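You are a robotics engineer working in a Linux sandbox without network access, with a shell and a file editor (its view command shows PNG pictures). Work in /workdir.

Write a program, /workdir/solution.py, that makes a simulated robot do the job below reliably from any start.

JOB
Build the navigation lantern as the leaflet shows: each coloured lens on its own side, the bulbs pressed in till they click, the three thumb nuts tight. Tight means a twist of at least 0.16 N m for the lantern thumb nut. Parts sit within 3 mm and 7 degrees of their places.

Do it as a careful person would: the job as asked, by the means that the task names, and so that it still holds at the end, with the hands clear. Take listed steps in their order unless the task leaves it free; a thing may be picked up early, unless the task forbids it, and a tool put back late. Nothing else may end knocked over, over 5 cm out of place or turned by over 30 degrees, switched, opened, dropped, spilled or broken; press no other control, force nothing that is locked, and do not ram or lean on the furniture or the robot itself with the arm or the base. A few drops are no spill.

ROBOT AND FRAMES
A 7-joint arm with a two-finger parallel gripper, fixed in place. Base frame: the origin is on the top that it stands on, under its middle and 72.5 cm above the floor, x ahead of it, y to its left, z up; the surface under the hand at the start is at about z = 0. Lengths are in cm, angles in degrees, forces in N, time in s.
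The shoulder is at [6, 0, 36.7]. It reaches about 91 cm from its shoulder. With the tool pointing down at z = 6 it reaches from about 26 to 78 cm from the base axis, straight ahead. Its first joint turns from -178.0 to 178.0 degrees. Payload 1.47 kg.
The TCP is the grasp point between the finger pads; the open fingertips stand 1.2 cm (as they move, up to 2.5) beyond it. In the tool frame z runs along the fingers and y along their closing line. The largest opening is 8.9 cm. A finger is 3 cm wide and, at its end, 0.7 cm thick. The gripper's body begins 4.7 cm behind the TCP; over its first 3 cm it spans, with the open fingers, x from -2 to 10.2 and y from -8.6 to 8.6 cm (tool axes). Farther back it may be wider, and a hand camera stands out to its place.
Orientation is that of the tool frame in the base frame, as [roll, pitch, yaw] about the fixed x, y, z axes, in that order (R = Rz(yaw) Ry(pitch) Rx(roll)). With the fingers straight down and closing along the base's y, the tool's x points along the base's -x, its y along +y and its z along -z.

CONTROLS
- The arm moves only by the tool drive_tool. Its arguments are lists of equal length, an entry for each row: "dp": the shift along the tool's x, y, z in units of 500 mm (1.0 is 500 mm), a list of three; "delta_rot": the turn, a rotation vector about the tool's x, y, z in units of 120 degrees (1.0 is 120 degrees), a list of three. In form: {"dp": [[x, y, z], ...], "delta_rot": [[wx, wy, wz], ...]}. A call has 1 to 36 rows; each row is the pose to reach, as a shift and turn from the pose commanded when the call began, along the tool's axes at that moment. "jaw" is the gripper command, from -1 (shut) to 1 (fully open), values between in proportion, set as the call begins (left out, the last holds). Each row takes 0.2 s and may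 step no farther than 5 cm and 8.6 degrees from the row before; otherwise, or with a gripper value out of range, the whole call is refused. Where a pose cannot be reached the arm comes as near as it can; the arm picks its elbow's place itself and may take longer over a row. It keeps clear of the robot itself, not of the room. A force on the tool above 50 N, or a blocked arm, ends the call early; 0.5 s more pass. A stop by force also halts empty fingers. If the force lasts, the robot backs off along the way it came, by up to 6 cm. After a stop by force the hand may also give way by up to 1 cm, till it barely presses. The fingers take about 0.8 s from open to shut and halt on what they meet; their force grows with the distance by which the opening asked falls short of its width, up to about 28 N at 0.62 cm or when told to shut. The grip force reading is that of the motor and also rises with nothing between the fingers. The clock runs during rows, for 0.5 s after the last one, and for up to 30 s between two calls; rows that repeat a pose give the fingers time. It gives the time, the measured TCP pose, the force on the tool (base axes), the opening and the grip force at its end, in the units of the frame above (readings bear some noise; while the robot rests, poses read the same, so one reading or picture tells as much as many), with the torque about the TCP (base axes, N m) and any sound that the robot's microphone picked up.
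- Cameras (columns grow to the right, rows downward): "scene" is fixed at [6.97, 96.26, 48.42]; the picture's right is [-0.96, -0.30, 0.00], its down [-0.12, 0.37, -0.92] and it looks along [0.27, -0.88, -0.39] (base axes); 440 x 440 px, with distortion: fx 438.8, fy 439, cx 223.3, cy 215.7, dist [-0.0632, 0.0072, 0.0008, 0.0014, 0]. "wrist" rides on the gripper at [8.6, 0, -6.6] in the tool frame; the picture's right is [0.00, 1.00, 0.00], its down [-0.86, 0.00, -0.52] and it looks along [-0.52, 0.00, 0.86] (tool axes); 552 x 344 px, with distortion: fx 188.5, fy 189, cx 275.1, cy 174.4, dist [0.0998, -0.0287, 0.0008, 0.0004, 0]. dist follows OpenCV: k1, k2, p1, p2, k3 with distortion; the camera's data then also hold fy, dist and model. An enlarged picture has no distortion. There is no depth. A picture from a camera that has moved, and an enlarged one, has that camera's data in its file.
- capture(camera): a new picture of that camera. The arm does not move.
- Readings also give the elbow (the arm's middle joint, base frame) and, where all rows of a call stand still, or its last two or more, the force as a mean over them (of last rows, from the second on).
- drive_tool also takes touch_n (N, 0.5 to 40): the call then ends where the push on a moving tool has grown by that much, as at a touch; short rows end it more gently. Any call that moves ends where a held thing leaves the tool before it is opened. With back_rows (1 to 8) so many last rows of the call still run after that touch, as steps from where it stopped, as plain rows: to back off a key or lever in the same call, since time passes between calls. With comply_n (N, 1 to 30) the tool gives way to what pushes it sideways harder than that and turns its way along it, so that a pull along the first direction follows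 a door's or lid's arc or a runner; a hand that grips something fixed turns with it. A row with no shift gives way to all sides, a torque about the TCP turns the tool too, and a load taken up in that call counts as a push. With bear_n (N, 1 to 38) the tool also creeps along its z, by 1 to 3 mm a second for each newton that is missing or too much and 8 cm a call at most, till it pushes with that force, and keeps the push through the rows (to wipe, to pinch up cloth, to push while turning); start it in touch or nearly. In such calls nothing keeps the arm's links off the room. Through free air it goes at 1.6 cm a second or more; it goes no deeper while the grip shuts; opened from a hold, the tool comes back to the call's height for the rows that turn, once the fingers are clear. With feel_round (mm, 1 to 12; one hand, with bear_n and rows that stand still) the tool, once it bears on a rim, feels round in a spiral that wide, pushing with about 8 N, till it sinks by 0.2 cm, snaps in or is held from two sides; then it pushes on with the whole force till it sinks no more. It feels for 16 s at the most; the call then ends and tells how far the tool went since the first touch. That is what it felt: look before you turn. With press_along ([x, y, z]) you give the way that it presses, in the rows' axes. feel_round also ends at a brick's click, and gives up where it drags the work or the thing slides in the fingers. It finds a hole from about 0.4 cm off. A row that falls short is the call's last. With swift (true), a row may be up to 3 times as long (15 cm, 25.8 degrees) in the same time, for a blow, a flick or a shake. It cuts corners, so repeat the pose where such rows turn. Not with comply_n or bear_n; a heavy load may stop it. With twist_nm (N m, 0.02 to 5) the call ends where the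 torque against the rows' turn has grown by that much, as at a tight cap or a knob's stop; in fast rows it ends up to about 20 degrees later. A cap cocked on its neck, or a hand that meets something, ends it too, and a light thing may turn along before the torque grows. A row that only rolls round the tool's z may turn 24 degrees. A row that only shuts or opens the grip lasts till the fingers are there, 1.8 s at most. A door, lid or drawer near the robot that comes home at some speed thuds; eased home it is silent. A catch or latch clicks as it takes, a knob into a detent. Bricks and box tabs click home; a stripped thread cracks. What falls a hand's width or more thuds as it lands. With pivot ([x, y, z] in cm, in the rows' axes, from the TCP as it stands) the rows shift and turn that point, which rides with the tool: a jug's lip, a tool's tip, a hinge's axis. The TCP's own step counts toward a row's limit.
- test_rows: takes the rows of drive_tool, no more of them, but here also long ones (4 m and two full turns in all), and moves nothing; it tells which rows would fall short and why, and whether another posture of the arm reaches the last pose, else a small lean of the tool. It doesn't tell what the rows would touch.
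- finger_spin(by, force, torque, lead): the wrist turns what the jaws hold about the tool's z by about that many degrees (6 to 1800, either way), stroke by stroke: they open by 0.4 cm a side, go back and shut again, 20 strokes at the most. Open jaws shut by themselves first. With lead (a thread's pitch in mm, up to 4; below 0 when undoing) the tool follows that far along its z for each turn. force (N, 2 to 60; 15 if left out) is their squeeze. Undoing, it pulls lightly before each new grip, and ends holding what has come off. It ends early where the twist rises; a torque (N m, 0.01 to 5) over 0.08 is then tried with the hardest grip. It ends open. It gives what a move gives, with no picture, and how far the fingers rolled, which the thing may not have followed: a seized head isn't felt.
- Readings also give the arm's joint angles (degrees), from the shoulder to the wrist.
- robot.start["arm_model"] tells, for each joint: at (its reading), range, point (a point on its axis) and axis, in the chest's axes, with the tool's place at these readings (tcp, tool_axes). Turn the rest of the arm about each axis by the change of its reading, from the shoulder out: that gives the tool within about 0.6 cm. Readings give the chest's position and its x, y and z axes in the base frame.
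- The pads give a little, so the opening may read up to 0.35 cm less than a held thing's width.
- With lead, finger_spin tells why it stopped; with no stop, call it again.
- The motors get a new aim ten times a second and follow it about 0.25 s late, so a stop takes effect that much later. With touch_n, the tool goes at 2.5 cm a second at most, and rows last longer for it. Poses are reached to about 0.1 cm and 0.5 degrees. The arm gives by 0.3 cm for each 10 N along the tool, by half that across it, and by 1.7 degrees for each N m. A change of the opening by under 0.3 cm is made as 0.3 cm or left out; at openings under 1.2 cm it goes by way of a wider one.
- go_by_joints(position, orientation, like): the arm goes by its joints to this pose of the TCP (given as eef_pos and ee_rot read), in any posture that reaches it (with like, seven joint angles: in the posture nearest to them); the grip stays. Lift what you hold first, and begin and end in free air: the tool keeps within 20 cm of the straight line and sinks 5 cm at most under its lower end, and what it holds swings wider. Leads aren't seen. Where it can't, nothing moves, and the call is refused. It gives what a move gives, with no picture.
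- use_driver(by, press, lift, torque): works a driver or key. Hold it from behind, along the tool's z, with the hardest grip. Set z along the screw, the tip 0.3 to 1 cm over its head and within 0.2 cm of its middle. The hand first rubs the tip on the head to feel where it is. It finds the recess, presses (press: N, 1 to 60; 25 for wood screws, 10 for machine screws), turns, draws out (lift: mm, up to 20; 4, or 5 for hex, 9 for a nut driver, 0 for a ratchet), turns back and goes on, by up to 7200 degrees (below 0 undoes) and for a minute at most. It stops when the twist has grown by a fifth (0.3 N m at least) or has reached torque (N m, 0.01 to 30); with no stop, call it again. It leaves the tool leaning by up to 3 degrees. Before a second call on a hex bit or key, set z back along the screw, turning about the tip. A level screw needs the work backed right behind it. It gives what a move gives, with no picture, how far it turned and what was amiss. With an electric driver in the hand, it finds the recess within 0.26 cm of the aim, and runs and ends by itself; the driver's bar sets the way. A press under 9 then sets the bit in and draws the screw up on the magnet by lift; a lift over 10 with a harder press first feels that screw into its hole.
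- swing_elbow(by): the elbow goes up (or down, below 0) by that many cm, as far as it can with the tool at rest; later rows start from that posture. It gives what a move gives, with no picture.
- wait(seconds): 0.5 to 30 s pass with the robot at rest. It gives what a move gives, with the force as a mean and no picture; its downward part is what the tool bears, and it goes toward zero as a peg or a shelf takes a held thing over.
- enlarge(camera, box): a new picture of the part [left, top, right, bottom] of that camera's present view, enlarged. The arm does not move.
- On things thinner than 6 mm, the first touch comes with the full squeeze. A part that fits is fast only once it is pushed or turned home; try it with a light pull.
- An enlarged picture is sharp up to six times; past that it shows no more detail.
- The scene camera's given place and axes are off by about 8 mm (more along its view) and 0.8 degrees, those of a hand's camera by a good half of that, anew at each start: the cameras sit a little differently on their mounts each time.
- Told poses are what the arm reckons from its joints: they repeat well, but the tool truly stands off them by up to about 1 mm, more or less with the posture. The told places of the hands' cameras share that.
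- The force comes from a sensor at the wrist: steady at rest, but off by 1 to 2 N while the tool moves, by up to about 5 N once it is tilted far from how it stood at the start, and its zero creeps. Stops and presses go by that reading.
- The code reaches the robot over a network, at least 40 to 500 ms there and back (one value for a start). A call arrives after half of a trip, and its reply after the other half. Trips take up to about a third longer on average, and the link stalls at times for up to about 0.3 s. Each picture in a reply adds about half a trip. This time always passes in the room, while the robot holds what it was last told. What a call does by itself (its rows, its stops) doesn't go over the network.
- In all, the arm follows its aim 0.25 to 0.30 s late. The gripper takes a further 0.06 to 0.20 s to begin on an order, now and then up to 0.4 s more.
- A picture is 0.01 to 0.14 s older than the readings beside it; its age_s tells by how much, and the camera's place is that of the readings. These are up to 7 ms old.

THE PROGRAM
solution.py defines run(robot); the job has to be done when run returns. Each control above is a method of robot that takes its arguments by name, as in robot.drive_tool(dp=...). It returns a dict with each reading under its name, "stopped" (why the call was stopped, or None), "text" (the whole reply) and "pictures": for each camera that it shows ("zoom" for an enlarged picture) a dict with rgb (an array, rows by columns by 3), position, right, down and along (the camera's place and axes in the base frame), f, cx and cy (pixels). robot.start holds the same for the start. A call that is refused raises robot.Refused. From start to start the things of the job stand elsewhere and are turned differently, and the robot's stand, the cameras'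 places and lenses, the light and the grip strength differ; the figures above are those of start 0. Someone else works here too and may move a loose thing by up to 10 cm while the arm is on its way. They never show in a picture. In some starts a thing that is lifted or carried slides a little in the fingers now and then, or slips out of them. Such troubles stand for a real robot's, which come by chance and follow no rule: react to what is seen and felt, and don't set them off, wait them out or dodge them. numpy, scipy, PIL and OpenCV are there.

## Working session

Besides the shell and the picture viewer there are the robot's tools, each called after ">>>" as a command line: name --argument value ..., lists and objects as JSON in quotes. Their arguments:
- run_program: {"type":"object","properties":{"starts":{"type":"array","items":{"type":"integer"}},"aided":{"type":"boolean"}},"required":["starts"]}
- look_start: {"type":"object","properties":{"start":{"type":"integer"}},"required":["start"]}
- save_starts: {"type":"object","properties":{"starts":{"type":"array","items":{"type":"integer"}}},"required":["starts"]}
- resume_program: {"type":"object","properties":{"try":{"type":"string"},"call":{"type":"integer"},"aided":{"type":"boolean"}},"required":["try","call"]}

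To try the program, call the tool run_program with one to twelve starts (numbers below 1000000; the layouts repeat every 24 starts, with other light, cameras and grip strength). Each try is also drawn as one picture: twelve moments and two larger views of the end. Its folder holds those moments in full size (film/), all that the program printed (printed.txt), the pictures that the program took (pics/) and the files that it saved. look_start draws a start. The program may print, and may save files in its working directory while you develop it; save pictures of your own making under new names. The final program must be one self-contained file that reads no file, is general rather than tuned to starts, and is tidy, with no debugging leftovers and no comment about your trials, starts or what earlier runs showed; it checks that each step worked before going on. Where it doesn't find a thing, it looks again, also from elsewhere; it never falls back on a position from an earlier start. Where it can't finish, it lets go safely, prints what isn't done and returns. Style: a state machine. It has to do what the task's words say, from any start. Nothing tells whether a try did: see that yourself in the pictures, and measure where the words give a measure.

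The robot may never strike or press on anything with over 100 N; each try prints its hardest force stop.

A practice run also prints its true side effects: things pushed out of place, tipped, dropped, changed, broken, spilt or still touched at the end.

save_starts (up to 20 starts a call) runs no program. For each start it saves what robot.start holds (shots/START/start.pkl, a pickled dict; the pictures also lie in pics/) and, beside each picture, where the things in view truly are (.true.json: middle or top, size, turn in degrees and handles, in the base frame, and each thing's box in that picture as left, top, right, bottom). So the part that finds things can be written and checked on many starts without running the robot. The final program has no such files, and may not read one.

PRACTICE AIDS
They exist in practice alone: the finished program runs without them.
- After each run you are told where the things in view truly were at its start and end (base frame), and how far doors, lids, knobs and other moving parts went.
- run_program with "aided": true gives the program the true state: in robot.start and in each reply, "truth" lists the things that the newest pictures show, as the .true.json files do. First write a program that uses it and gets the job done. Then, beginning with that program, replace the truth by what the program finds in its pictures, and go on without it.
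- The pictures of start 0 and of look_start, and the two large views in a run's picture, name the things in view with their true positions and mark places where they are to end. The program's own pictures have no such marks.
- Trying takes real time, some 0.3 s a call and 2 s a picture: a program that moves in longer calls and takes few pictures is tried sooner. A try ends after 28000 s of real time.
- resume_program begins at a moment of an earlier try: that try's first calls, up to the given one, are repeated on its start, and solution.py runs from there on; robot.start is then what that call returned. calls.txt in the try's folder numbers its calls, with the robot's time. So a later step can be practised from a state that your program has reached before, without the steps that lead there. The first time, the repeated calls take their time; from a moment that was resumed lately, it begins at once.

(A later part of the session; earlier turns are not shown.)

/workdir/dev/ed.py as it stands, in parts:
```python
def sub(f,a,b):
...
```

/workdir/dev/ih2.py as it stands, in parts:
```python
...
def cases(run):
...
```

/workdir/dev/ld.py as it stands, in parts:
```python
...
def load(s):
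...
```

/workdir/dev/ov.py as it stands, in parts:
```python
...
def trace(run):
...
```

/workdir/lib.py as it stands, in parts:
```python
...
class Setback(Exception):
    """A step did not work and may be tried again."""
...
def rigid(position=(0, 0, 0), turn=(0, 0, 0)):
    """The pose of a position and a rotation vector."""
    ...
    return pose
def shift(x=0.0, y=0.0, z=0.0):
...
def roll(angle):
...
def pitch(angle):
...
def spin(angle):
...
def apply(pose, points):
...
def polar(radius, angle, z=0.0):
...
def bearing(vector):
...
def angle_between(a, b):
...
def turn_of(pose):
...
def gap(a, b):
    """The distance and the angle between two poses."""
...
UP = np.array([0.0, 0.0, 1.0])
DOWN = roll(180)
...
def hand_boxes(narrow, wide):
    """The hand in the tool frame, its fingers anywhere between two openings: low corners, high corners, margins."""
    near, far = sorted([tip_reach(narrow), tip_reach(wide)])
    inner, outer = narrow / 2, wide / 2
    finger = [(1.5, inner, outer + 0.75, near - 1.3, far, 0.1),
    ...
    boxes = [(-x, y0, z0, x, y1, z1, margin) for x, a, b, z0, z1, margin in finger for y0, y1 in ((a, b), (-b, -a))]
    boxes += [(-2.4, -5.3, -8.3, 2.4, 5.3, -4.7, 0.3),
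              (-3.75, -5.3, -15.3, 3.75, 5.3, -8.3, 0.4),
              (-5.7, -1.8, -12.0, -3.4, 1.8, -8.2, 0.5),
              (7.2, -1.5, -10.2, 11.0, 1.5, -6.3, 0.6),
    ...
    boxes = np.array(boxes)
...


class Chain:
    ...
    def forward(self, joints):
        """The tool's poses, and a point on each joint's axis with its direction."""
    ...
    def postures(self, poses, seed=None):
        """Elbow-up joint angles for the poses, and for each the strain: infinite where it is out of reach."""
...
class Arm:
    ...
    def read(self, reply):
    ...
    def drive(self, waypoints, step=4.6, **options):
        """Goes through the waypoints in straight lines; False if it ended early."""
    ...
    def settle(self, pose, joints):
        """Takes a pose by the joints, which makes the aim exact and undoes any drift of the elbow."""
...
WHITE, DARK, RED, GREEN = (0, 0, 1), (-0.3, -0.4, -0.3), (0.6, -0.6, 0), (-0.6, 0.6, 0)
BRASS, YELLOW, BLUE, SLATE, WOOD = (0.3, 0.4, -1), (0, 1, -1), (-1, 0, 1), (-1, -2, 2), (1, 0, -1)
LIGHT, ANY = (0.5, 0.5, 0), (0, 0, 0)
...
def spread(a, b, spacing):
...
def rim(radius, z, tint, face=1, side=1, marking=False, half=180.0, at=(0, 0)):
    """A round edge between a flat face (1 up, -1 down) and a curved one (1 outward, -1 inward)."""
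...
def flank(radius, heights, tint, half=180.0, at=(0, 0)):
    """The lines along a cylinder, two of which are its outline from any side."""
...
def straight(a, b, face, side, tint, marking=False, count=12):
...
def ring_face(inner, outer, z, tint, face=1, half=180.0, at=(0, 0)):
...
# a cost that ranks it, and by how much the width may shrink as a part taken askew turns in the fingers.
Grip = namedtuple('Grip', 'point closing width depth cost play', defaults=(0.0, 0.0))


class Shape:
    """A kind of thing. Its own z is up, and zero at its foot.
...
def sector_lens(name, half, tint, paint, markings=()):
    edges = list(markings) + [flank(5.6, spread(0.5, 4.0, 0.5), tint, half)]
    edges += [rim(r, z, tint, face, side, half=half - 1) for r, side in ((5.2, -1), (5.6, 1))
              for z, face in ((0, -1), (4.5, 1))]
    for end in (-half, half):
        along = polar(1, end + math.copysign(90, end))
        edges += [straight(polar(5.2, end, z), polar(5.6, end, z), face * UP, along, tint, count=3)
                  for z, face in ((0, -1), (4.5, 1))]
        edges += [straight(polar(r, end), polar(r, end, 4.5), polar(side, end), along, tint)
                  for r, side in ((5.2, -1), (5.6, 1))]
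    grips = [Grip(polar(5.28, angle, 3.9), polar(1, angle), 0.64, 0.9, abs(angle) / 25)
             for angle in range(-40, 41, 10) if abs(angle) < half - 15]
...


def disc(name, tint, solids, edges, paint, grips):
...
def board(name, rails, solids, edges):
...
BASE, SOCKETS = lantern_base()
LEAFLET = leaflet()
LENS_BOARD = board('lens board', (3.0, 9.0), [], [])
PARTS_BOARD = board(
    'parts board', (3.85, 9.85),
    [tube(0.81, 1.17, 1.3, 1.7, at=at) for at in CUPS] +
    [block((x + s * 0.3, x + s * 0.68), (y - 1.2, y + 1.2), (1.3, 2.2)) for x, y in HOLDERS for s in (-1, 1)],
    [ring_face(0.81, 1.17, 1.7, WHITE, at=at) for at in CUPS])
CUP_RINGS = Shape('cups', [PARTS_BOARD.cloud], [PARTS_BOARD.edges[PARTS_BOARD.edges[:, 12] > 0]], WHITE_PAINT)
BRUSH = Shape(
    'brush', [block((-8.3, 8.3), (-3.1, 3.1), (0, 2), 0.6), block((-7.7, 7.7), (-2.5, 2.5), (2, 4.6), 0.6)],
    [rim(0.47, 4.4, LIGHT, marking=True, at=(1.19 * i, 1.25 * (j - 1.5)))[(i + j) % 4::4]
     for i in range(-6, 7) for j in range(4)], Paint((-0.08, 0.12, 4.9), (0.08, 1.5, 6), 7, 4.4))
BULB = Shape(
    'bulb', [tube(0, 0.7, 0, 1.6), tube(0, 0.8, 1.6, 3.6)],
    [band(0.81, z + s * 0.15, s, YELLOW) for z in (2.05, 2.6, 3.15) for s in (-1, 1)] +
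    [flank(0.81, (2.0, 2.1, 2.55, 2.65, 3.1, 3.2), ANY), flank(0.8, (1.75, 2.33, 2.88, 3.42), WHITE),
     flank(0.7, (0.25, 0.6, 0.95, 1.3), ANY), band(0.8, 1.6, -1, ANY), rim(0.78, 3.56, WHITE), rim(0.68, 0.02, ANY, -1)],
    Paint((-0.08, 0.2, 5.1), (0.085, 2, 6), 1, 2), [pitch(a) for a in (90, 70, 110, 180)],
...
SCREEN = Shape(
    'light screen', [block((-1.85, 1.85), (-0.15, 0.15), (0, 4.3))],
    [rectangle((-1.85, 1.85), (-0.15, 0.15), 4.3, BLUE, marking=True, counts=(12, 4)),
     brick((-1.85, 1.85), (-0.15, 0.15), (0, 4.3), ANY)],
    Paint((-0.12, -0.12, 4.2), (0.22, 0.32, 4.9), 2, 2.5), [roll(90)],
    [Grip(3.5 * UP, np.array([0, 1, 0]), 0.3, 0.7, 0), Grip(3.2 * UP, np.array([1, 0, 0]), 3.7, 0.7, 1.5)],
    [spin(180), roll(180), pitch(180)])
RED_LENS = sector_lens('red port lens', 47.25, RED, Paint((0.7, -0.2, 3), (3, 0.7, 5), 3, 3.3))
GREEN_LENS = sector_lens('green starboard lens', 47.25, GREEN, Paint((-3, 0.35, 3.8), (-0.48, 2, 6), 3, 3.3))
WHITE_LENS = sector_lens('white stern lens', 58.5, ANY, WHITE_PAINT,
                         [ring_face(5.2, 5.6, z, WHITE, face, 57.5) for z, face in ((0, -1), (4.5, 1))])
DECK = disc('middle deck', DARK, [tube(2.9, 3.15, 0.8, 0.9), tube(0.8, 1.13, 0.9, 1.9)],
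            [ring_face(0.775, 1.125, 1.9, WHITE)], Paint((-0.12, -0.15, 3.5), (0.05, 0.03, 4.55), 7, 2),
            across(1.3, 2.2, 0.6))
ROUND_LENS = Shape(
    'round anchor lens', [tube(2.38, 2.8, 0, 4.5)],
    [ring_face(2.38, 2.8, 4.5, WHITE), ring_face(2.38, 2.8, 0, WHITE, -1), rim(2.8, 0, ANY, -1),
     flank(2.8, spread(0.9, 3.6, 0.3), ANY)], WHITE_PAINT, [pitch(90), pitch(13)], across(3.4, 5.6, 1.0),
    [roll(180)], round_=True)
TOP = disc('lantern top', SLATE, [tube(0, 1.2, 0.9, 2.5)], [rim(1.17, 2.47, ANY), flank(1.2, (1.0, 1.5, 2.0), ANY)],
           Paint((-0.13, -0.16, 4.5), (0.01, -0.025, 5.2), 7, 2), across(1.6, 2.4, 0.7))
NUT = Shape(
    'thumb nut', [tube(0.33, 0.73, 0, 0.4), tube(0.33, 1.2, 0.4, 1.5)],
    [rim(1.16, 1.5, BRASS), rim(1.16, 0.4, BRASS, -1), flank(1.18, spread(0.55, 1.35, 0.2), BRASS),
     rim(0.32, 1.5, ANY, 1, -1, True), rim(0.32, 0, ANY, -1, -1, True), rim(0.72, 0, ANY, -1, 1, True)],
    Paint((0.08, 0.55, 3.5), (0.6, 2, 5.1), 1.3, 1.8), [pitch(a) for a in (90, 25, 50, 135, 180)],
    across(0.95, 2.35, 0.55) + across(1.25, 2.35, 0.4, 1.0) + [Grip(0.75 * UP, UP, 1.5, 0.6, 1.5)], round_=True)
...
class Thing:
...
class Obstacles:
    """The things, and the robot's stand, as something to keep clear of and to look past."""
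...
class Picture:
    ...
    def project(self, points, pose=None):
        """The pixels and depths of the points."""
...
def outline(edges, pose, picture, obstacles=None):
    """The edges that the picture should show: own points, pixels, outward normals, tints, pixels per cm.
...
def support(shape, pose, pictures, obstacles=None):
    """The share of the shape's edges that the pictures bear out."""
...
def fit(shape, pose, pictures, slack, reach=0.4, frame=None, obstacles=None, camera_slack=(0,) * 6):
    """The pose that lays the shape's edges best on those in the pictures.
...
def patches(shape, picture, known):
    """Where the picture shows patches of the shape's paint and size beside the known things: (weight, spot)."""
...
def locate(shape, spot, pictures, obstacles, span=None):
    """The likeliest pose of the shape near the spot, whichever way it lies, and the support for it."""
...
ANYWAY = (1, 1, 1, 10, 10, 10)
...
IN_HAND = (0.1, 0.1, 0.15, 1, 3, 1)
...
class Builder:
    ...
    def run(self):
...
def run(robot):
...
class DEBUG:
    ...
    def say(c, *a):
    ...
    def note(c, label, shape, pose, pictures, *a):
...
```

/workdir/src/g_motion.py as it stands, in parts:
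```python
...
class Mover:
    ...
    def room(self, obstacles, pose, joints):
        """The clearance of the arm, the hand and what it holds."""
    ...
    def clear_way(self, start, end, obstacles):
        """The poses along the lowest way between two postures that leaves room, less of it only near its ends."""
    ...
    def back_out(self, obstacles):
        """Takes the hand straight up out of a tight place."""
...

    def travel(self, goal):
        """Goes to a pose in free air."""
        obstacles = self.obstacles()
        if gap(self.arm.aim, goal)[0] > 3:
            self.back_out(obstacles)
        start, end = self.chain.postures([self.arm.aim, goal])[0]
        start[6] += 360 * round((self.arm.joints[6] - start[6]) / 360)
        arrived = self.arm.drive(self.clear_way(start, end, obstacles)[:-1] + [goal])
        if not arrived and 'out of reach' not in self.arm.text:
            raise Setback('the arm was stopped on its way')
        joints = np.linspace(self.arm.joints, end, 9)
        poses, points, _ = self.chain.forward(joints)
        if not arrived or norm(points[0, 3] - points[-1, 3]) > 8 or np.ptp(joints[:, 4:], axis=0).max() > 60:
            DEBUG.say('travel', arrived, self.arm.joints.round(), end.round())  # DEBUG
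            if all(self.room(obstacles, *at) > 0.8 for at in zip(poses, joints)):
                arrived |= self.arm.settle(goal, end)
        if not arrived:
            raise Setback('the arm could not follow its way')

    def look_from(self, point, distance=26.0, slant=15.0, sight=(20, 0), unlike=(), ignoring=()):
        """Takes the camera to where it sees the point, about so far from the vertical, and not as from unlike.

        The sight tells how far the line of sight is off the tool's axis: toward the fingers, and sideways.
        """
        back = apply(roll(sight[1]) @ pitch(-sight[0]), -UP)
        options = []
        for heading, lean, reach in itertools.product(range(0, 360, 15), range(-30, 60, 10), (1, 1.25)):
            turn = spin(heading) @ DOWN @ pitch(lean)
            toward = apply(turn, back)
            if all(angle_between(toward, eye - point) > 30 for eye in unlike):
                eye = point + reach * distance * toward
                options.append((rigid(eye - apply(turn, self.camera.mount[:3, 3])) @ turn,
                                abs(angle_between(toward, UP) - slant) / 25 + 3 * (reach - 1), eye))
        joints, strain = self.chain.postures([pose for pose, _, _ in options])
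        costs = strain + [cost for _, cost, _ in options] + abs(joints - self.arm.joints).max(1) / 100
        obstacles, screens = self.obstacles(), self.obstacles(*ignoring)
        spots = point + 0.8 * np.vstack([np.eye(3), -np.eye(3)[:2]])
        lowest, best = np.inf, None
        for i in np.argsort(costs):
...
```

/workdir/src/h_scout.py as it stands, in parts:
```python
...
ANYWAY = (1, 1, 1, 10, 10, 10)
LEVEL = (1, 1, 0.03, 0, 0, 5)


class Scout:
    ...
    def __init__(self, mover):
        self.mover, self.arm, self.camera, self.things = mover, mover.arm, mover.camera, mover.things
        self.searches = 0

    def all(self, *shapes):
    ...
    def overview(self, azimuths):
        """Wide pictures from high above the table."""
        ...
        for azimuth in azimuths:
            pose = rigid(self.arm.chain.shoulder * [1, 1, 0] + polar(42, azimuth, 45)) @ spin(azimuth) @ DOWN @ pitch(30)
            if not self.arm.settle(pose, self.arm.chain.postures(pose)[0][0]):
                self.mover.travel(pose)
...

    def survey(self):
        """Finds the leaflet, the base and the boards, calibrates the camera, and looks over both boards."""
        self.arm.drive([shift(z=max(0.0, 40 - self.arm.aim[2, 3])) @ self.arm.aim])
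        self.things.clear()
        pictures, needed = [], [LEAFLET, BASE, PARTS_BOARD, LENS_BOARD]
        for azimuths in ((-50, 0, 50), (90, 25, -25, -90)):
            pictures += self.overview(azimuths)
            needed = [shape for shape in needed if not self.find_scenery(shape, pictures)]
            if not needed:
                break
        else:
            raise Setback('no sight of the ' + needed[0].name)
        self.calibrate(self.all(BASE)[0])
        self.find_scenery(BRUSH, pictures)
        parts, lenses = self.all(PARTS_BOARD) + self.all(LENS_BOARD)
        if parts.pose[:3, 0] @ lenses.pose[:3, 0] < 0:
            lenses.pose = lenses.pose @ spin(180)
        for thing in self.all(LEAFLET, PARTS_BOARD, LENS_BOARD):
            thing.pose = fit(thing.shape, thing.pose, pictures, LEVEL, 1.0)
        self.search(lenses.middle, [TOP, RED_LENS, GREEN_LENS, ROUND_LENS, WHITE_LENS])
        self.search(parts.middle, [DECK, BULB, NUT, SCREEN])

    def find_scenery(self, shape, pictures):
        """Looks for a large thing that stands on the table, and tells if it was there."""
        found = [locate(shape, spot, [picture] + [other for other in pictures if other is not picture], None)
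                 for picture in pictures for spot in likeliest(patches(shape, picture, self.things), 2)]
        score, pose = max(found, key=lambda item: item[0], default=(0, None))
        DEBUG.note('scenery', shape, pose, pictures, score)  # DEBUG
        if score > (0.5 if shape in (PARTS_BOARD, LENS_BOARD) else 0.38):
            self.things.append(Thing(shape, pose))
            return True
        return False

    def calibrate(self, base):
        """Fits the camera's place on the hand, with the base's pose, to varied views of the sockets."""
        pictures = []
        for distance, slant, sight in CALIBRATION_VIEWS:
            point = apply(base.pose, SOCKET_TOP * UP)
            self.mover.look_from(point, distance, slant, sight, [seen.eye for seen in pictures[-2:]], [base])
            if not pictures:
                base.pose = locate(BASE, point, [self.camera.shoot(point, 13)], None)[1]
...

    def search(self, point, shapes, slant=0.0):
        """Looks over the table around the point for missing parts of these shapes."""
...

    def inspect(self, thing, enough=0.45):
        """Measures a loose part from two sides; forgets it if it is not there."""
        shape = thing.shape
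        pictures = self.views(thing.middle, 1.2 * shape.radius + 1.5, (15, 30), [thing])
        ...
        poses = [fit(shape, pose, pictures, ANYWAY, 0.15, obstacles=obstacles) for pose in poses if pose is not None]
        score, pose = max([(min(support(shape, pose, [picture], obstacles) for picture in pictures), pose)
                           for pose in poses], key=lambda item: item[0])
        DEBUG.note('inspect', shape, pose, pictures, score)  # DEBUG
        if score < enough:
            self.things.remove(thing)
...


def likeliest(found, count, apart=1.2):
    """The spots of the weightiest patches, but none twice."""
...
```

View /workdir/pics/v.png

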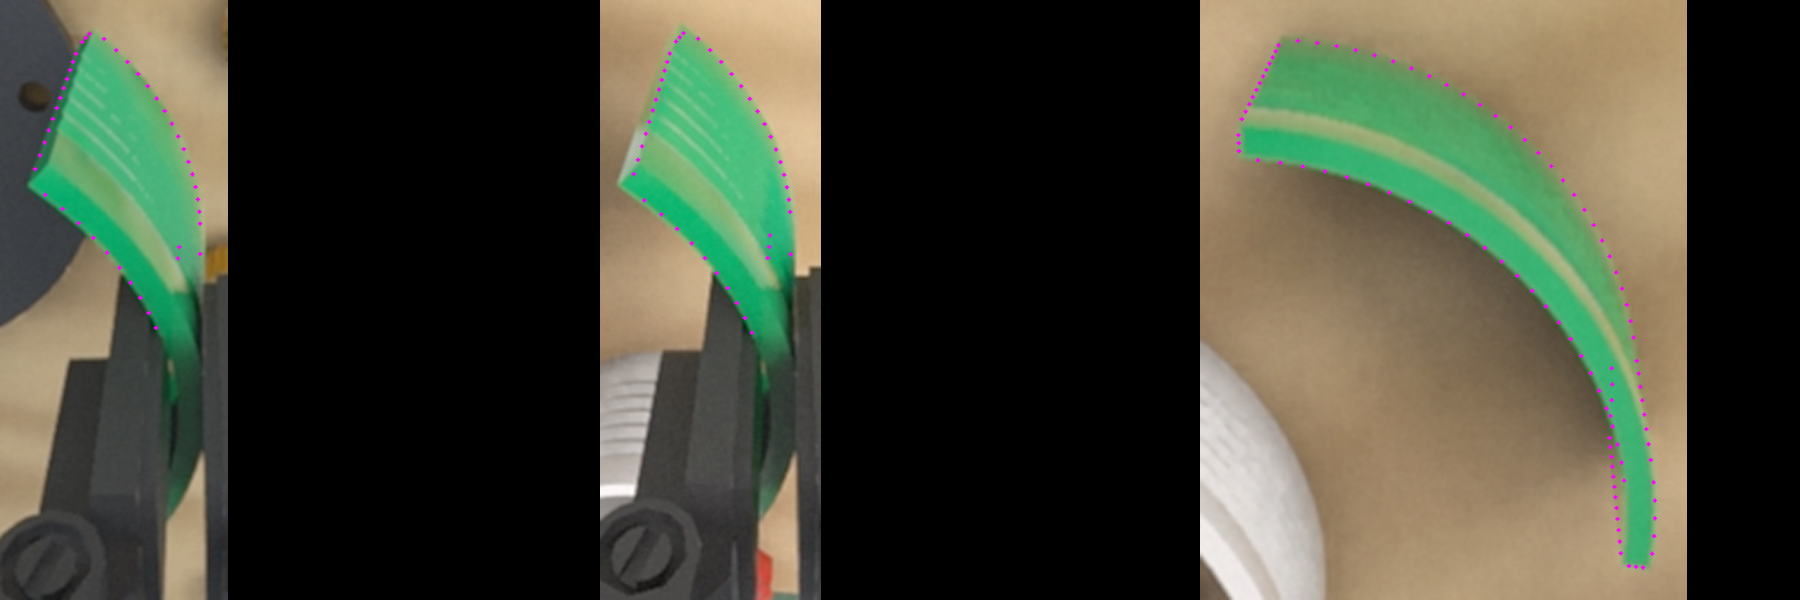

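```bash
cd /workdir; cat > dev/ih4.py <<'E'
from ih2 import *
import lib
def variant(shape,v):
    if shape is SCREEN: return shape
    half={RED_LENS:47.25,GREEN_LENS:47.25,WHITE_LENS:58.5}[shape]; tint={RED_LENS:RED,GREEN_LENS:GREEN,WHITE_LENS:ANY}[shape]
    if v==0: return shape
    edges=[flank(5.6, spread(0.5, 4.0, 0.5), tint, half)]
    edges+=[rim(r, z, tint, face, side, half=half - 1) for r, side in ((5.2, -1), (5.6, 1)) for z, face in ((0, -1), (4.5, 1))]
    if shape is WHITE_LENS: edges+=[ring_face(5.2, 5.6, z, WHITE, face, 57.5) for z, face in ((0, -1), (4.5, 1))]
    elif v>=2: edges+=[ring_face(5.2, 5.6, z, tint if v==2 else ANY, face, half-1) for z, face in ((0, -1), (4.5, 1))]
    for end in (-half, half):
        along = polar(1, end + math.copysign(90, end))
        edges += [straight(polar(5.2, end, z), polar(5.6, end, z), face * UP, along, tint, count=3) for z, face in ((0, -1), (4.5, 1))]
        edges += [straight(polar(r, end), polar(r, end, 4.5), polar(side, end), along, ANY) for r, side in ((5.2, -1), (5.6, 1))]
        edges += [straight(polar(r, end), polar(r, end, 4.5), along, polar(side, end), ANY, True) for r, side in ((5.2, -1), (5.6, 1))]
        edges += [straight(polar(5.2, end, z), polar(5.6, end, z), along, face * UP, ANY, True, count=4) for z, face in ((0, -1), (4.5, 1))]
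    return Shape('x',[shape.cloud],edges,shape.paint,grips=shape.grips)
def go(run):
    res=[]
    for k,shape,pads,own,p in cases(run):
        if shape is SCREEN: continue
        row=[]
        for v in range(4):
            sh=variant(shape,v)
            f=fit(sh,pads@own,[p],IN_HAND,0.2,pads); d=inv(pads)@f@inv(own)
            row.append([support(sh,f,[p]),*d[:3,3],*turn_of(d)])
        res.append((run[-2:],k,shape.name[:5],row))
    return res
if __name__=='__main__':
    R=sum(Pool(2).map(go,[f'026_start{s}' for s in (0,1,5,9,11,13,17,20,23)]),[]); pickle.dump(R,open('ih4.pkl','wb'))
    for name in ('green','red p','white'):
        A=np.array([r[3] for r in R if r[2]==name]); print(name,len(A))
        for v in range(4): print('  ',v,'s',np.percentile(A[:,v,0],[5,50]).round(2),'med',np.median(A[:,v,1:],0).round(2),'90%',np.percentile(abs(A[:,v,1:]),90,axis=0).round(2))
E
cd dev; OMP_NUM_THREADS=1 python ih4.py
```

```text
green 130
   0 s [0.32 0.41] med [-0.   -0.04 -0.01  0.56 -0.57 -0.17] 90% [0.13 0.14 0.13 1.33 4.   1.63]
   1 s [0.35 0.44] med [ 0.01 -0.04 -0.01  0.62 -0.19 -0.37] 90% [0.13 0.14 0.11 1.34 3.98 1.68]
   2 s [0.31 0.4 ] med [-0.   -0.05  0.    0.57 -0.11 -0.44] 90% [0.13 0.15 0.11 1.29 3.91 1.66]
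   3 s [0.32 0.41] med [-0.   -0.04  0.    0.65  0.02 -0.43] 90% [0.13 0.12 0.11 1.4  3.75 1.75]
red p 55
   0 s [0.38 0.45] med [ 0.01 -0.   -0.02 -0.22  0.37  0.3 ] 90% [0.08 0.07 0.09 1.07 2.45 1.49]
   1 s [0.46 0.57] med [ 0.02 -0.   -0.02 -0.42  0.6   0.34] 90% [0.07 0.08 0.09 1.19 1.91 1.41]
   2 s [0.41 0.49] med [ 0.03 -0.01 -0.03 -0.45  0.42  0.25] 90% [0.08 0.08 0.11 1.17 1.71 1.31]
   3 s [0.43 0.5 ] med [ 0.03 -0.   -0.03 -0.43  0.39  0.4 ] 90% [0.07 0.08 0.1  1.16 1.74 1.42]
white 31
   0 s [0.37 0.42] med [ 0.04  0.01 -0.03  0.    0.4   0.28] 90% [0.08 0.06 0.07 1.19 0.82 1.03]
   1 s [0.37 0.42] med [ 0.04  0.01 -0.03  0.    0.4   0.28] 90% [0.08 0.06 0.07 1.19 0.82 1.03]
   2 s [0.37 0.42] med [ 0.04  0.01 -0.03  0.    0.4   0.28] 90% [0.08 0.06 0.07 1.19 0.82 1.03]
   3 s [0.37 0.42] med [ 0.04  0.01 -0.03  0.    0.4   0.28] 90% [0.08 0.06 0.07 1.19 0.82 1.03]
```

```bash
cd /workdir/dev; python - <<'E'
import pickle,numpy as np
R=pickle.load(open('ih4.pkl','rb'))
last=None
for run,k,name,row in R:
    if name=='white': continue
    if (run,name)!=last: print(); print(run,name,end=': '); n=0
    last=(run,name); n+=1
    if n<13: print('%d:%.0f/%.0f'%(k,row[0][5],row[2][5]),end=' ')
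E
```

```text
t0 green: 130:-1/-1 131:-2/-2 133:3/2 135:2/1 137:1/1 
t0 red p: 155:-1/-0 156:-1/-1 158:3/1 160:2/1 161:2/1 
t1 green: 151:-1/-1 152:-1/-1 155:-1/-0 156:-2/-1 158:1/0 160:0/0 162:1/1 222:-1/-0 223:-2/-1 225:0/1 227:1/0 229:0/0 
t1 red p: 418:1/-1 419:1/0 422:-0/-0 423:0/0 425:1/0 427:0/-0 429:1/0 
t5 green: 106:-1/-1 107:0/0 108:-2/-1 109:-1/-1 112:-1/-1 113:-5/-5 114:-5/-5 115:-4/-4 117:-0/0 637:-0/-0 638:-5/-4 639:-5/-5 
t5 red p: 1180:-1/-1 1181:0/0 1183:-0/0 
t9 green: 189:-1/-0 190:-1/0 192:2/2 194:2/2 196:1/2 
t9 red p: 210:-1/-0 211:-2/-1 213:4/2 219:3/2 220:2/2 222:3/2 223:3/2 224:2/2 
11 green: 94:-0/-0 95:-2/-2 98:-1/-0 99:1/1 101:1/1 
11 red p: 115:-1/-1 116:-0/0 118:1/1 120:0/0 122:1/1 
13 green: 110:-1/0 111:-4/-3 112:-3/1 113:-1/-4 115:1/1 153:-1/-1 154:-3/-3 155:-3/-3 156:-2/-1 158:2/4 163:-1/-1 164:-3/-1 
13 red p: 202:-2/-0 203:0/0 206:-0/-0 207:1/1 209:1/1 211:1/0 213:1/1 
17 green: 90:-3/-3 91:-0/-0 92:-0/-0 93:-0/0 96:-0/-0 97:-4/-4 98:-5/-4 99:-3/0 101:2/1 488:0/0 489:-4/-3 490:-4/-3 
17 red p: 3584:-1/-1 3585:-0/-1 3587:1/1 
20 green: 102:2/1 103:-0/-0 106:0/1 107:-4/-4 108:-3/-3 109:-3/-5 110:-7/-5 390:4/4 391:3/4 394:-1/-0 395:-1/-0 397:2/1 
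20 red p: 415:-2/-2 416:-0/-0 419:-0/-0 420:1/2 422:1/1 424:1/1 426:2/2 
23 green: 114:1/1 115:-1/0 118:-1/-1 119:-1/0 121:0/0 122:-0/0 123:-6/-5 149:-1/-1 150:-1/-0 152:0/0 
23 red p: 165:-0/-1 166:-0/0 168:1/1 170:-0/1 172:1/1 203:-0/0 204:0/1 206:1/1 208:0/0 210:-0/1 
```

```bash
cd /workdir/dev; cat > t7.py <<'E'
from ih4 import *
ims=[]
for run,k in (('026_start5',109),('026_start5',113),('026_start20',106),('026_start20',110)):
    _,shape,pads,own,p=[c for c in cases(run) if c[0]==k][0]; sh=variant(shape,2)
    f=fit(sh,pads@own,[p],IN_HAND,0.2,pads)
    px=p.project(apply(pads@own,shape.cloud))[0]; lo=np.maximum(px.min(0)-16,0).astype(int); hi=np.minimum(px.max(0)+16,p.size).astype(int); hi[1]=lo[1]+(hi[1]-lo[1])*0.62
    z=560/(hi-lo).max(); im=cv2.resize(p.rgb[lo[1]:hi[1],lo[0]:hi[0]],None,fx=z,fy=z,interpolation=cv2.INTER_CUBIC)
    for pose,col in ((pads@own,(255,0,255)),(f,(255,255,0))):
        for x,y in (outline(sh.edges,pose,p).pixels-lo+0.5)*z-0.5: cv2.circle(im,(int(round(x*8)),int(round(y*8))),10,col,-1,cv2.LINE_AA,3)
    c=np.zeros((560,400,3),np.uint8); c[:min(560,im.shape[0]),:min(400,im.shape[1])]=im[:560,:400]; ims.append(c); print(p.f/10, z)
cv2.imwrite('/workdir/pics/v.png',np.hstack(ims)[...,::-1])
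E
OMP_NUM_THREADS=1 python t7.py
```

```text
30.869999999999997 4.3076923076923075
33.33 3.3136094674556213
34.28 3.3136094674556213
33.989999999999995 3.3333333333333335
```

View /workdir/pics/v.png

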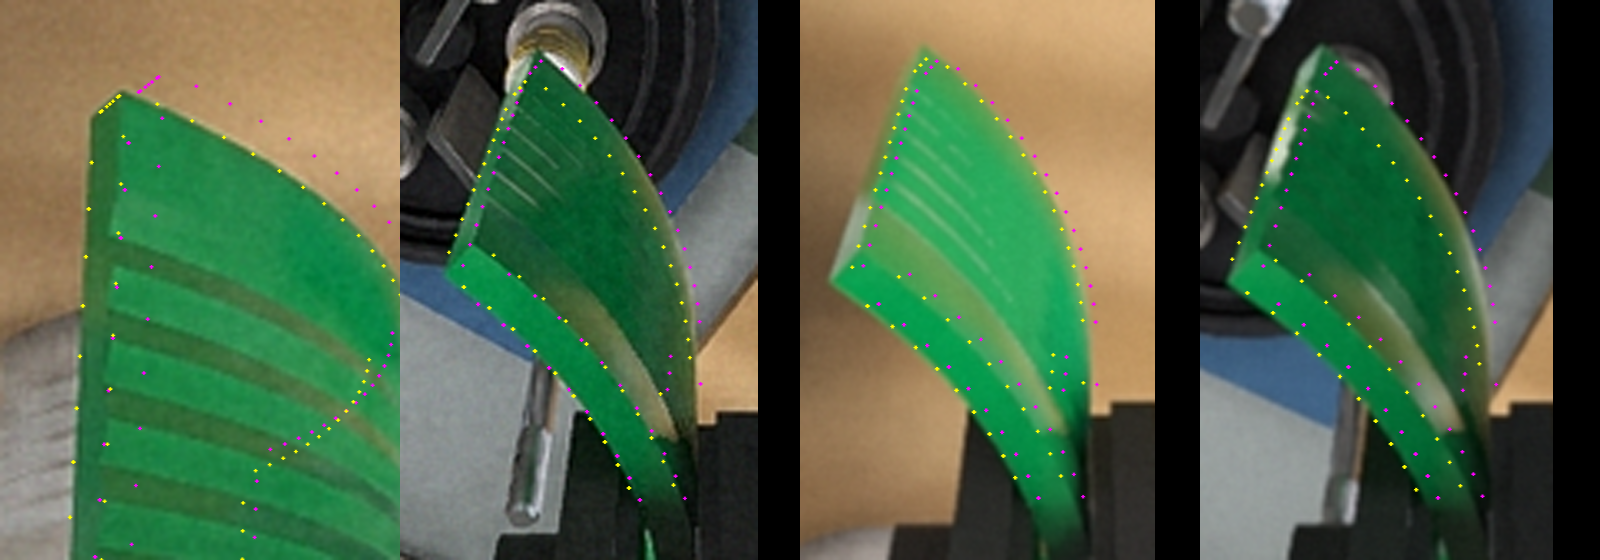

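```bash
cd /workdir/dev; cat > ih5.py <<'E'
from ih2 import *
def variant(shape,dh,outer,mark=True):
    half={RED_LENS:47.25,GREEN_LENS:47.25,WHITE_LENS:58.5}[shape]+dh; tint={RED_LENS:RED,GREEN_LENS:GREEN,WHITE_LENS:ANY}[shape]
    ot=ANY if outer else tint
    edges=[flank(5.6, spread(0.5, 4.0, 0.5), ot, half)]
    edges+=[rim(r, z, ot if side>0 else tint, face, side, half=half - 1) for r, side in ((5.2, -1), (5.6, 1)) for z, face in ((0, -1), (4.5, 1))]
    if shape is WHITE_LENS: edges+=[ring_face(5.2, 5.6, z, WHITE, face, 57.5) for z, face in ((0, -1), (4.5, 1))]
    for end in (-half, half):
        along = polar(1, end + math.copysign(90, end))
        edges += [straight(polar(5.2, end, z), polar(5.6, end, z), face * UP, along, tint, count=3) for z, face in ((0, -1), (4.5, 1))]
        edges += [straight(polar(r, end), polar(r, end, 4.5), polar(side, end), along, ANY if mark else tint) for r, side in ((5.2, -1), (5.6, 1))]
        if mark:
            edges += [straight(polar(5.2, end, z), polar(5.6, end, z), face*UP, along, ANY, True, count=6) for z, face in ((0, -1), (4.5, 1))]
            edges += [straight(polar(r, end), polar(r, end, 4.5), along+0.3*polar(side,end), polar(side, end), ANY, True) for r, side in ((5.6, 1),)]
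    return Shape('x',[shape.cloud],edges,shape.paint,grips=shape.grips)
VS=[(0,0,False),(0,1,False),(0,1,True),(1,1,True),(2,1,True),(3,1,True)]
def go(run):
    res=[]; E=Obstacles([])
    tr=trace(run); seen=[(k,)+note(tr,k) for k,e in enumerate(tr[1]) if e[0]=='inspect' and 'lens' in e[1] and 'round' not in e[1]][:8]
    for k,label,shape,pose,pics in seen:
        row=[]
        for v in VS:
            sh=variant(shape,*v); f=fit(sh,pose,pics,ANYWAY,0.15); row.append([support(sh,f,pics,E),*(f-pose)[:3,3],0,angle_between(f[:3,2],UP),0])
        res.append((run[-2:],k,'I'+shape.name[:5],row))
    for k,shape,pads,own,p in cases(run)[:45]:
        if shape is SCREEN or p.opening>2: continue
        row=[]
        for v in VS:
            sh=variant(shape,*v)
            f=fit(sh,pads@own,[p],IN_HAND,0.2,pads); d=inv(pads)@f@inv(own)
            row.append([support(sh,f,[p],E),*d[:3,3],*turn_of(d)])
        res.append((run[-2:],k,shape.name[:5],row))
    return res
if __name__=='__main__':
    R=sum(Pool(2).map(go,[f'026_start{s}' for s in (0,1,5,9,11,13,17,20,23)]),[]); pickle.dump(R,open('ih5.pkl','wb'))
    for name in ('Igreen','Ired p','Iwhite','green','red p','white'):
        A=np.array([r[3] for r in R if r[2]==name]); print(name,len(A))
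        for v in range(len(VS)): print('  ',VS[v],'s',np.percentile(A[:,v,0],[5,50]).round(2),'med',np.median(A[:,v,1:],0).round(2),'90%',np.percentile(abs(A[:,v,1:]),90,axis=0).round(2))
E
OMP_NUM_THREADS=1 python ih5.py
```

```text
Igreen 40
   (0, 0, False) s [0.64 0.72] med [-0.   0.   0.   0.   0.6  0. ] 90% [0.01 0.04 0.03 0.   1.34 0.  ]
   (0, 1, False) s [0.64 0.73] med [ 0.    0.   -0.02  0.    0.5   0.  ] 90% [0.05 0.05 0.04 0.   1.08 0.  ]
   (0, 1, True) s [0.7  0.77] med [ 0.01  0.   -0.01  0.    0.53  0.  ] 90% [0.06 0.06 0.04 0.   1.05 0.  ]
   (1, 1, True) s [0.53 0.67] med [-0.    0.01 -0.04  0.    0.84  0.  ] 90% [0.07 0.09 0.11 0.   1.59 0.  ]
   (2, 1, True) s [0.56 0.66] med [ 0.01  0.01 -0.02  0.    0.55  0.  ] 90% [0.08 0.09 0.12 0.   1.52 0.  ]
   (3, 1, True) s [0.55 0.63] med [ 0.01  0.01 -0.02  0.    0.54  0.  ] 90% [0.07 0.08 0.2  0.   1.3  0.  ]
Ired p 14
   (0, 0, False) s [0.69 0.77] med [ 0.   -0.    0.    0.    0.52  0.  ] 90% [0.08 0.23 0.29 0.   1.75 0.  ]
   (0, 1, False) s [0.7  0.79] med [ 0.    0.   -0.01  0.    0.43  0.  ] 90% [0.03 0.24 0.19 0.   1.82 0.  ]
   (0, 1, True) s [0.74 0.84] med [ 0.    0.   -0.01  0.    0.45  0.  ] 90% [0.07 0.21 0.15 0.   1.44 0.  ]
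   (1, 1, True) s [0.67 0.72] med [-0.02 -0.   -0.07  0.    0.67  0.  ] 90% [0.09 0.24 0.2  0.   2.19 0.  ]
   (2, 1, True) s [0.65 0.71] med [-0.    0.   -0.03  0.    0.48  0.  ] 90% [0.13 0.17 0.23 0.   1.83 0.  ]
   (3, 1, True) s [0.63 0.71] med [-0.01  0.   -0.03  0.    0.45  0.  ] 90% [0.09 0.21 0.12 0.   2.08 0.  ]
Iwhite 9
   (0, 0, False) s [0.8  0.86] med [-0.    0.    0.    0.    0.24  0.  ] 90% [0.   0.01 0.01 0.   0.35 0.  ]
   (0, 1, False) s [0.8  0.86] med [-0.    0.    0.    0.    0.24  0.  ] 90% [0.   0.01 0.01 0.   0.35 0.  ]
   (0, 1, True) s [0.81 0.85] med [0.   0.   0.   0.   0.22 0.  ] 90% [0.   0.01 0.02 0.   0.31 0.  ]
   (1, 1, True) s [0.77 0.8 ] med [ 0.01  0.   -0.02  0.    0.32  0.  ] 90% [0.02 0.04 0.07 0.   0.47 0.  ]
   (2, 1, True) s [0.74 0.78] med [ 0.    0.01 -0.    0.    0.23  0.  ] 90% [0.02 0.03 0.08 0.   0.47 0.  ]
   (3, 1, True) s [0.74 0.76] med [0.   0.01 0.   0.   0.19 0.  ] 90% [0.02 0.03 0.05 0.   0.34 0.  ]
green 126
   (0, 0, False) s [0.56 0.71] med [-0.   -0.04 -0.01  0.58 -0.59 -0.17] 90% [0.12 0.14 0.13 1.34 4.1  1.64]
   (0, 1, False) s [0.64 0.76] med [ 0.   -0.04  0.01  0.33 -0.04  0.11] 90% [0.12 0.12 0.1  1.26 1.5  1.67]
   (0, 1, True) s [0.67 0.81] med [ 0.03 -0.05  0.03  0.34  0.27 -0.25] 90% [0.13 0.14 0.11 1.12 1.4  2.13]
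   (1, 1, True) s [0.67 0.8 ] med [-0.04 -0.03 -0.01  0.4   0.07  0.44] 90% [0.11 0.11 0.08 1.3  1.45 1.81]
   (2, 1, True) s [0.65 0.8 ] med [-0.1  -0.02 -0.04  0.46 -0.16  0.91] 90% [0.17 0.09 0.13 1.65 1.68 2.18]
   (3, 1, True) s [0.64 0.78] med [-0.15 -0.01 -0.07  0.42 -0.6   1.35] 90% [0.23 0.09 0.14 1.85 2.02 2.66]
red p 51
   (0, 0, False) s [0.65 0.73] med [ 0.   -0.   -0.02 -0.24  0.37  0.24] 90% [0.08 0.08 0.1  1.1  2.46 1.33]
   (0, 1, False) s [0.69 0.75] med [ 0.   -0.   -0.01 -0.44  0.39  0.32] 90% [0.08 0.08 0.09 1.14 1.87 1.09]
   (0, 1, True) s [0.74 0.83] med [ 0.01 -0.01 -0.01 -0.44  0.58  0.37] 90% [0.05 0.06 0.09 1.13 1.74 1.04]
   (1, 1, True) s [0.75 0.83] med [-0.06 -0.01 -0.03 -0.58  0.28  0.08] 90% [0.12 0.07 0.11 1.16 1.41 1.06]
   (2, 1, True) s [0.73 0.81] med [-0.12 -0.   -0.06 -0.52  0.08 -0.45] 90% [0.17 0.07 0.14 1.45 1.28 1.8 ]
   (3, 1, True) s [0.7  0.78] med [-0.17 -0.01 -0.09 -0.57 -0.37 -1.08] 90% [0.22 0.06 0.15 1.74 1.68 2.49]
white 31
   (0, 0, False) s [0.69 0.77] med [ 0.04  0.01 -0.03  0.    0.4   0.28] 90% [0.08 0.06 0.07 1.19 0.82 1.03]
   (0, 1, False) s [0.69 0.77] med [ 0.04  0.01 -0.03  0.    0.4   0.28] 90% [0.08 0.06 0.07 1.19 0.82 1.03]
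   (0, 1, True) s [0.7  0.78] med [ 0.04  0.01 -0.03  0.03  0.28  0.26] 90% [0.09 0.07 0.07 0.93 0.85 1.11]
   (1, 1, True) s [0.69 0.79] med [-0.04  0.   -0.05  0.01  0.22 -0.15] 90% [0.13 0.05 0.09 1.07 0.68 1.31]
   (2, 1, True) s [0.71 0.78] med [-0.1  -0.01 -0.05 -0.11  0.15 -0.58] 90% [0.2  0.06 0.1  1.62 0.9  2.1 ]
   (3, 1, True) s [0.69 0.77] med [-0.15 -0.01 -0.05 -0.05  0.17 -0.86] 90% [0.21 0.06 0.12 1.46 0.8  2.87]
```

```bash
cd /workdir/dev; cat ed.py; cat > /tmp/e1.py <<'E'
from ed import sub
# ---- shapes
sub('c_', '''    edges = list(markings) + [flank(5.6, spread(0.5, 4.0, 0.5), tint, half)]
    edges += [rim(r, z, tint, face, side, half=half - 1) for r, side in ((5.2, -1), (5.6, 1))
              for z, face in ((0, -1), (4.5, 1))]
    for end in (-half, half):
        along = polar(1, end + math.copysign(90, end))
        edges += [straight(polar(5.2, end, z), polar(5.6, end, z), face * UP, along, tint, count=3)
                  for z, face in ((0, -1), (4.5, 1))]
        edges += [straight(polar(r, end), polar(r, end, 4.5), polar(side, end), along, tint)
                  for r, side in ((5.2, -1), (5.6, 1))]
''', '''    """A curved lens. Its ribbed outside and its ends mirror the room, so only the other edges keep their tint."""
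    edges = list(markings) + [flank(5.6, spread(0.5, 4.0, 0.5), ANY, half)]
    edges += [rim(r, z, colour, face, side, half=half - 1) for r, side, colour in ((5.2, -1, tint), (5.6, 1, ANY))
              for z, face in ((0, -1), (4.5, 1))]
    for end in (-half, half):
        outward, along = polar(1, end), polar(1, end + math.copysign(90, end))
        edges += [straight(polar(5.2, end, z), polar(5.6, end, z), face * UP, along, colour, marking, count)
                  for z, face in ((0, -1), (4.5, 1)) for colour, marking, count in ((tint, False, 3), (ANY, True, 6))]
        edges += [straight(polar(r, end), polar(r, end, 4.5), side * outward, along, ANY)
                  for r, side in ((5.2, -1), (5.6, 1))]
        edges.append(straight(polar(5.6, end), polar(5.6, end, 4.5), along + 0.3 * outward, outward, ANY, True))
''')
sub('c_', "TOP = disc('lantern top', SLATE,", "TOP = disc('lantern top', ANY,")
sub('c_', "BRASS, YELLOW, BLUE, SLATE, WOOD = (0.3, 0.4, -1), (0, 1, -1), (-1, 0, 1), (-1, -2, 2), (1, 0, -1)", "BRASS, YELLOW, BLUE, WOOD = (0.3, 0.4, -1), (0, 1, -1), (-1, 0, 1), (1, 0, -1)")
sub('c_', '''4.9), 2, 2.5), [roll(90)],
    [Grip(3.5 * UP, np.array([0, 1, 0]), 0.3, 0.7, 0), Grip(3.2 * UP, np.array([1, 0, 0]), 3.7, 0.7, 1.5)],
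''', '''4.9), 2, 2.5), [roll(a) for a in (90, 65, 30)],
    [Grip(z * UP, polar(1, 90), 0.3, 0.7) for z in (3.5, 0.8)] +
    [Grip(z * UP, polar(1, 0), 3.7, 0.7, 1.5) for z in (3.2, 1.1)] +
    [Grip(2.15 * UP, closing, width, SHALLOW, 3.0) for closing, width in ((polar(1, 0), 3.7), (UP, 4.3))],
''')
sub('c_', '''Grip = namedtuple('Grip', 'point closing width depth cost play', defaults=(0.0, 0.0))
''', '''Grip = namedtuple('Grip', 'point closing width depth cost play', defaults=(0.0, 0.0))
SHALLOW = -0.05
''')
# ---- hand
sub('b_', '''    boxes += [(-2.4, -5.3, -8.3, 2.4, 5.3, -4.7, 0.3),
              (-3.75, -5.3, -15.3, 3.75, 5.3, -8.3, 0.4),
''', '''    boxes += [(-2.4, -5.3, -5.3, 2.4, 5.3, -4.7, 0.3),
              (-3.1, -5.3, -6.6, 3.1, 5.3, -5.3, 0.3),
              (-3.75, -5.3, -15.3, 3.75, 5.3, -6.6, 0.3),
''')
# ---- survey
sub('h_', '''        self.searches = 0
''', '''        self.surveys = self.searches = 0
''')
sub('h_', '''            pose = rigid(self.arm.chain.shoulder * [1, 1, 0] + polar(42, azimuth, 45)) @ spin(azimuth) @ DOWN @ pitch(30)
''', '''            pose = self.mover.perch(azimuth)
''')
old = open('/workdir/src/h_scout.py').read()
a, b = old.index('    def survey(self):'), old.index('    def calibrate(self')
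sub('h_', old[a:b], '''    def survey(self):
        """Finds the leaflet and the base, calibrates the camera, then finds both boards and looks them over."""
        self.arm.drive([shift(z=max(0.0, 40 - self.arm.aim[2, 3])) @ self.arm.aim])
        self.things.clear()
        aside = (0, 12, -12, 6, -6)[self.surveys % 5]
        self.surveys += 1
        pictures, further = self.overview(np.array([-50, 0, 50]) + aside), np.array([90, 25, -25, -90]) + aside
        for shape in (LEAFLET, BASE, LENS_BOARD, LENS_BOARD):
            while not self.find_scenery(shape, pictures):
                if len(pictures) > len(further):
                    raise Setback('no sight of the ' + shape.name)
                pictures += self.overview(further)
            if shape is BASE:
                self.calibrate(self.things[-1])
        parts, lenses = self.tell_boards_apart(pictures)
        self.find_scenery(BRUSH, pictures)
        for thing in self.all(LEAFLET):
            thing.pose = fit(thing.shape, thing.pose, pictures, LEVEL, 1.0)
        self.search(lenses.middle, [TOP, RED_LENS, GREEN_LENS, ROUND_LENS, WHITE_LENS])
        self.search(parts.middle, [DECK, BULB, NUT, SCREEN])

    def find_scenery(self, shape, pictures):
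        """Looks for a large thing that stands on the table, and tells if it was there."""
        found = [locate(shape, spot, [picture] + [other for other in pictures if other is not picture], None)
                 for picture in pictures for spot in likeliest(patches(shape, picture, self.things), 2)]
        found = [(score, pose) for score, pose in found
                 if score and all(gap(pose, other.pose)[0] > 10 for other in self.things)]
        score, pose = max(found, key=lambda item: item[0], default=(0, None))
        DEBUG.note('scenery', shape, pose, pictures, score)  # DEBUG
        if score > (0.45 if shape is LENS_BOARD else 0.35):
            self.things.append(Thing(shape, pose))
            return True
        return False

    def tell_boards_apart(self, pictures):
        """The parts board, which is the one with the cups, and the lens board, which faces the same way."""
        options = [(board, board.pose @ spin(angle)) for board in self.all(LENS_BOARD) for angle in (0, 180)]
        scores = [support(CUP_RINGS, fit(CUP_RINGS, pose, pictures, (0.3, 0.3, 0.03, 0, 0, 1), 0.3), pictures)
                  for _, pose in options]
        DEBUG.say('cups', *scores)  # DEBUG
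        if max(scores) < sorted(scores)[-2] + 0.12:
            raise Setback('no sight of the cups on the parts board')
        parts, pose = options[np.argmax(scores)]
        parts.shape, parts.pose = PARTS_BOARD, pose
        lenses = self.all(LENS_BOARD)[0]
        if parts.pose[:3, 0] @ lenses.pose[:3, 0] < 0:
            lenses.pose = lenses.pose @ spin(180)
        return parts, lenses

''')
sub('h_', '''    def inspect(self, thing, enough=0.45):
        """Measures a loose part from two sides; forgets it if it is not there."""
''', '''    def inspect(self, thing, enough=0.45, trust=0.0):
        """Measures a part from two sides; forgets it if it is not there.

        With trust, another pose than the known one must be borne out better by so much.
        """
''')
sub('h_', '''        score, pose = max([(min(support(shape, pose, [picture], obstacles) for picture in pictures), pose)
                           for pose in poses], key=lambda item: item[0])
        DEBUG.note('inspect', shape, pose, pictures, score)  # DEBUG
''', '''        poses += [fit(shape, thing.pose, pictures, SNUG, 0.08, obstacles=obstacles)] if trust else []
        scores = np.array([min(support(shape, pose, [picture], obstacles) for picture in pictures) for pose in poses])
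        scores[-1] += trust
        score, pose = scores.max(), poses[scores.argmax()]
        DEBUG.note('inspect', shape, pose, pictures, score, scores)  # DEBUG
''')
sub('h_', '''LEVEL = (1, 1, 0.03, 0, 0, 5)
''', '''LEVEL = (1, 1, 0.03, 0, 0, 5)
SNUG = (0.04, 0.04, 0.04, 0.5, 0.5, 0.5)
''')
# ---- motion
old = open('/workdir/src/g_motion.py').read()
a, b = old.index('    def travel(self, goal):'), old.index('    def look_from(self')
sub('g_', old[a:b], '''    def travel(self, goal):
        """Goes to a pose in free air; by way of a perch if the arm has wound itself up."""
        if not self.follow_way(goal) or abs(self.arm.joints[2]) > 110:
            self.unwind()
            if not self.follow_way(goal):
                raise Setback('the arm could not follow its way')

    def follow_way(self, goal):
        """Takes the lowest clear way to the goal, and tells if the arm got there."""
        obstacles = self.obstacles()
        if gap(self.arm.aim, goal)[0] > 3:
            self.back_out(obstacles)
        start, end = self.chain.postures([self.arm.aim, goal])[0]
        start[6] += 360 * round((self.arm.joints[6] - start[6]) / 360)
        arrived = self.arm.drive(self.clear_way(start, end, obstacles)[:-1] + [goal])
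        if not arrived and 'out of reach' not in self.arm.text:
            raise Setback('the arm was stopped on its way')
        joints = np.linspace(self.arm.joints, end, 9)
        poses, points, _ = self.chain.forward(joints)
        if not arrived or norm(points[0, 3] - points[-1, 3]) > 8 or np.ptp(joints[:, 4:], axis=0).max() > 60:
            DEBUG.say('travel', arrived, self.arm.joints.round(), end.round())  # DEBUG
            if all(self.room(obstacles, *at) > 0.8 for at in zip(poses, joints)):
                arrived |= self.arm.settle(goal, end)
        return arrived

    def perch(self, azimuth):
        """A pose high over the table, from which the camera sees far."""
        return rigid(self.chain.shoulder * [1, 1, 0] + polar(42, azimuth, 45)) @ spin(azimuth) @ DOWN @ pitch(30)

    def unwind(self):
        """Takes the arm up to a perch, and into its usual posture there."""
        self.arm.drive([shift(z=max(0.0, 36 - self.arm.aim[2, 3])) @ self.arm.aim])
        pose = self.perch(bearing(self.arm.aim[:3, 3] - self.chain.shoulder))
        self.arm.settle(pose, self.arm.joints)
        self.arm.settle(pose, self.chain.postures(pose)[0][0])
        DEBUG.say('unwound', self.arm.joints.round())  # DEBUG

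''')
E
python /tmp/e1.py 2>&1 || (cp /tmp/e1.py e1x.py; python e1x.py; rm e1x.py)
```

```text
def sub(f,a,b):
    f='/workdir/src/'+[n for n in __import__('os').listdir('/workdir/src') if n.startswith(f)][0]
    s=open(f).read(); assert s.count(a)==1,(f,a,s.count(a)); open(f,'w').write(s.replace(a,b))
Traceback (most recent call last):
  File "/tmp/e1.py", line 1, in <module>
    from ed import sub
ModuleNotFoundError: No module named 'ed'
```

```bash
cd /workdir; cat runs/026_start*/log.txt runs/02[2-5]*/log.txt | grep " sight " | sed -E 's/.* sight (.*) \(.*\) ([0-9.]+) \[.*/\1|\2/' | python3 -c "
import sys,collections,numpy as np
d=collections.defaultdict(list)
for l in sys.stdin:
    a,b=l.strip().split('|')[:2]; d[a].append(float(b.split()[0]))
for k,v in d.items(): print(k,len(v),np.percentile(v,[0,1,5,25,50,90]))"; cat runs/026_start*/log.txt | grep -E "gone from|not where it was" -B1 | grep -v SETBACK | grep -v '^--' | cut -c1-130 | awk '!s[$3 $4 substr($0,1,2)]++' | head -20
```

```text
296/582 #60 inspect bulb (26.47 -16.06 2.91|h174.6 t154.8) 0.28
1826/3114 #460 last look round anchor lens (40.45 -9.46 0.93|h65.7 t0.1) 0.10 [0.11 -0.1 0]
1834/3120 #461 inspect round anchor lens (44.46 -9.37 4.57|h-176.0 t79.6) 0.26
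615/1058 #143 inspect bulb (25.89 -66.94 2.46|h136.7 t129.5) 0.40
628/1078 #145 inspect bulb (25.61 -67.23 -0.80|h27.7 t16.6) 0.29
1348/2537 #387 last look green starboard lens (24.67 -54.54 7.21|h147.8 t84.9) 0.32 [0.02 0.06 0.07]
1799/3140 #465 last look round anchor lens (21.31 -11.44 0.93|h-6.2 t0.0) 0.06 [-0.49 0.07 0.02]
984/1729 #241 inspect bulb (27.21 -55.19 3.45|h170.2 t161.2) 0.24
560/905 #125 inspect light screen (54.27 -45.68 0.50|h89.0 t101.3) 0.20Traceback (most recent call last):
  File "<string>", line 5, in <module>
    a,b=l.strip().split('|')[:2]; d[a].append(float(b.split()[0]))
    ^^^
ValueError: not enough values to unpack (expected 2, got 1)
```

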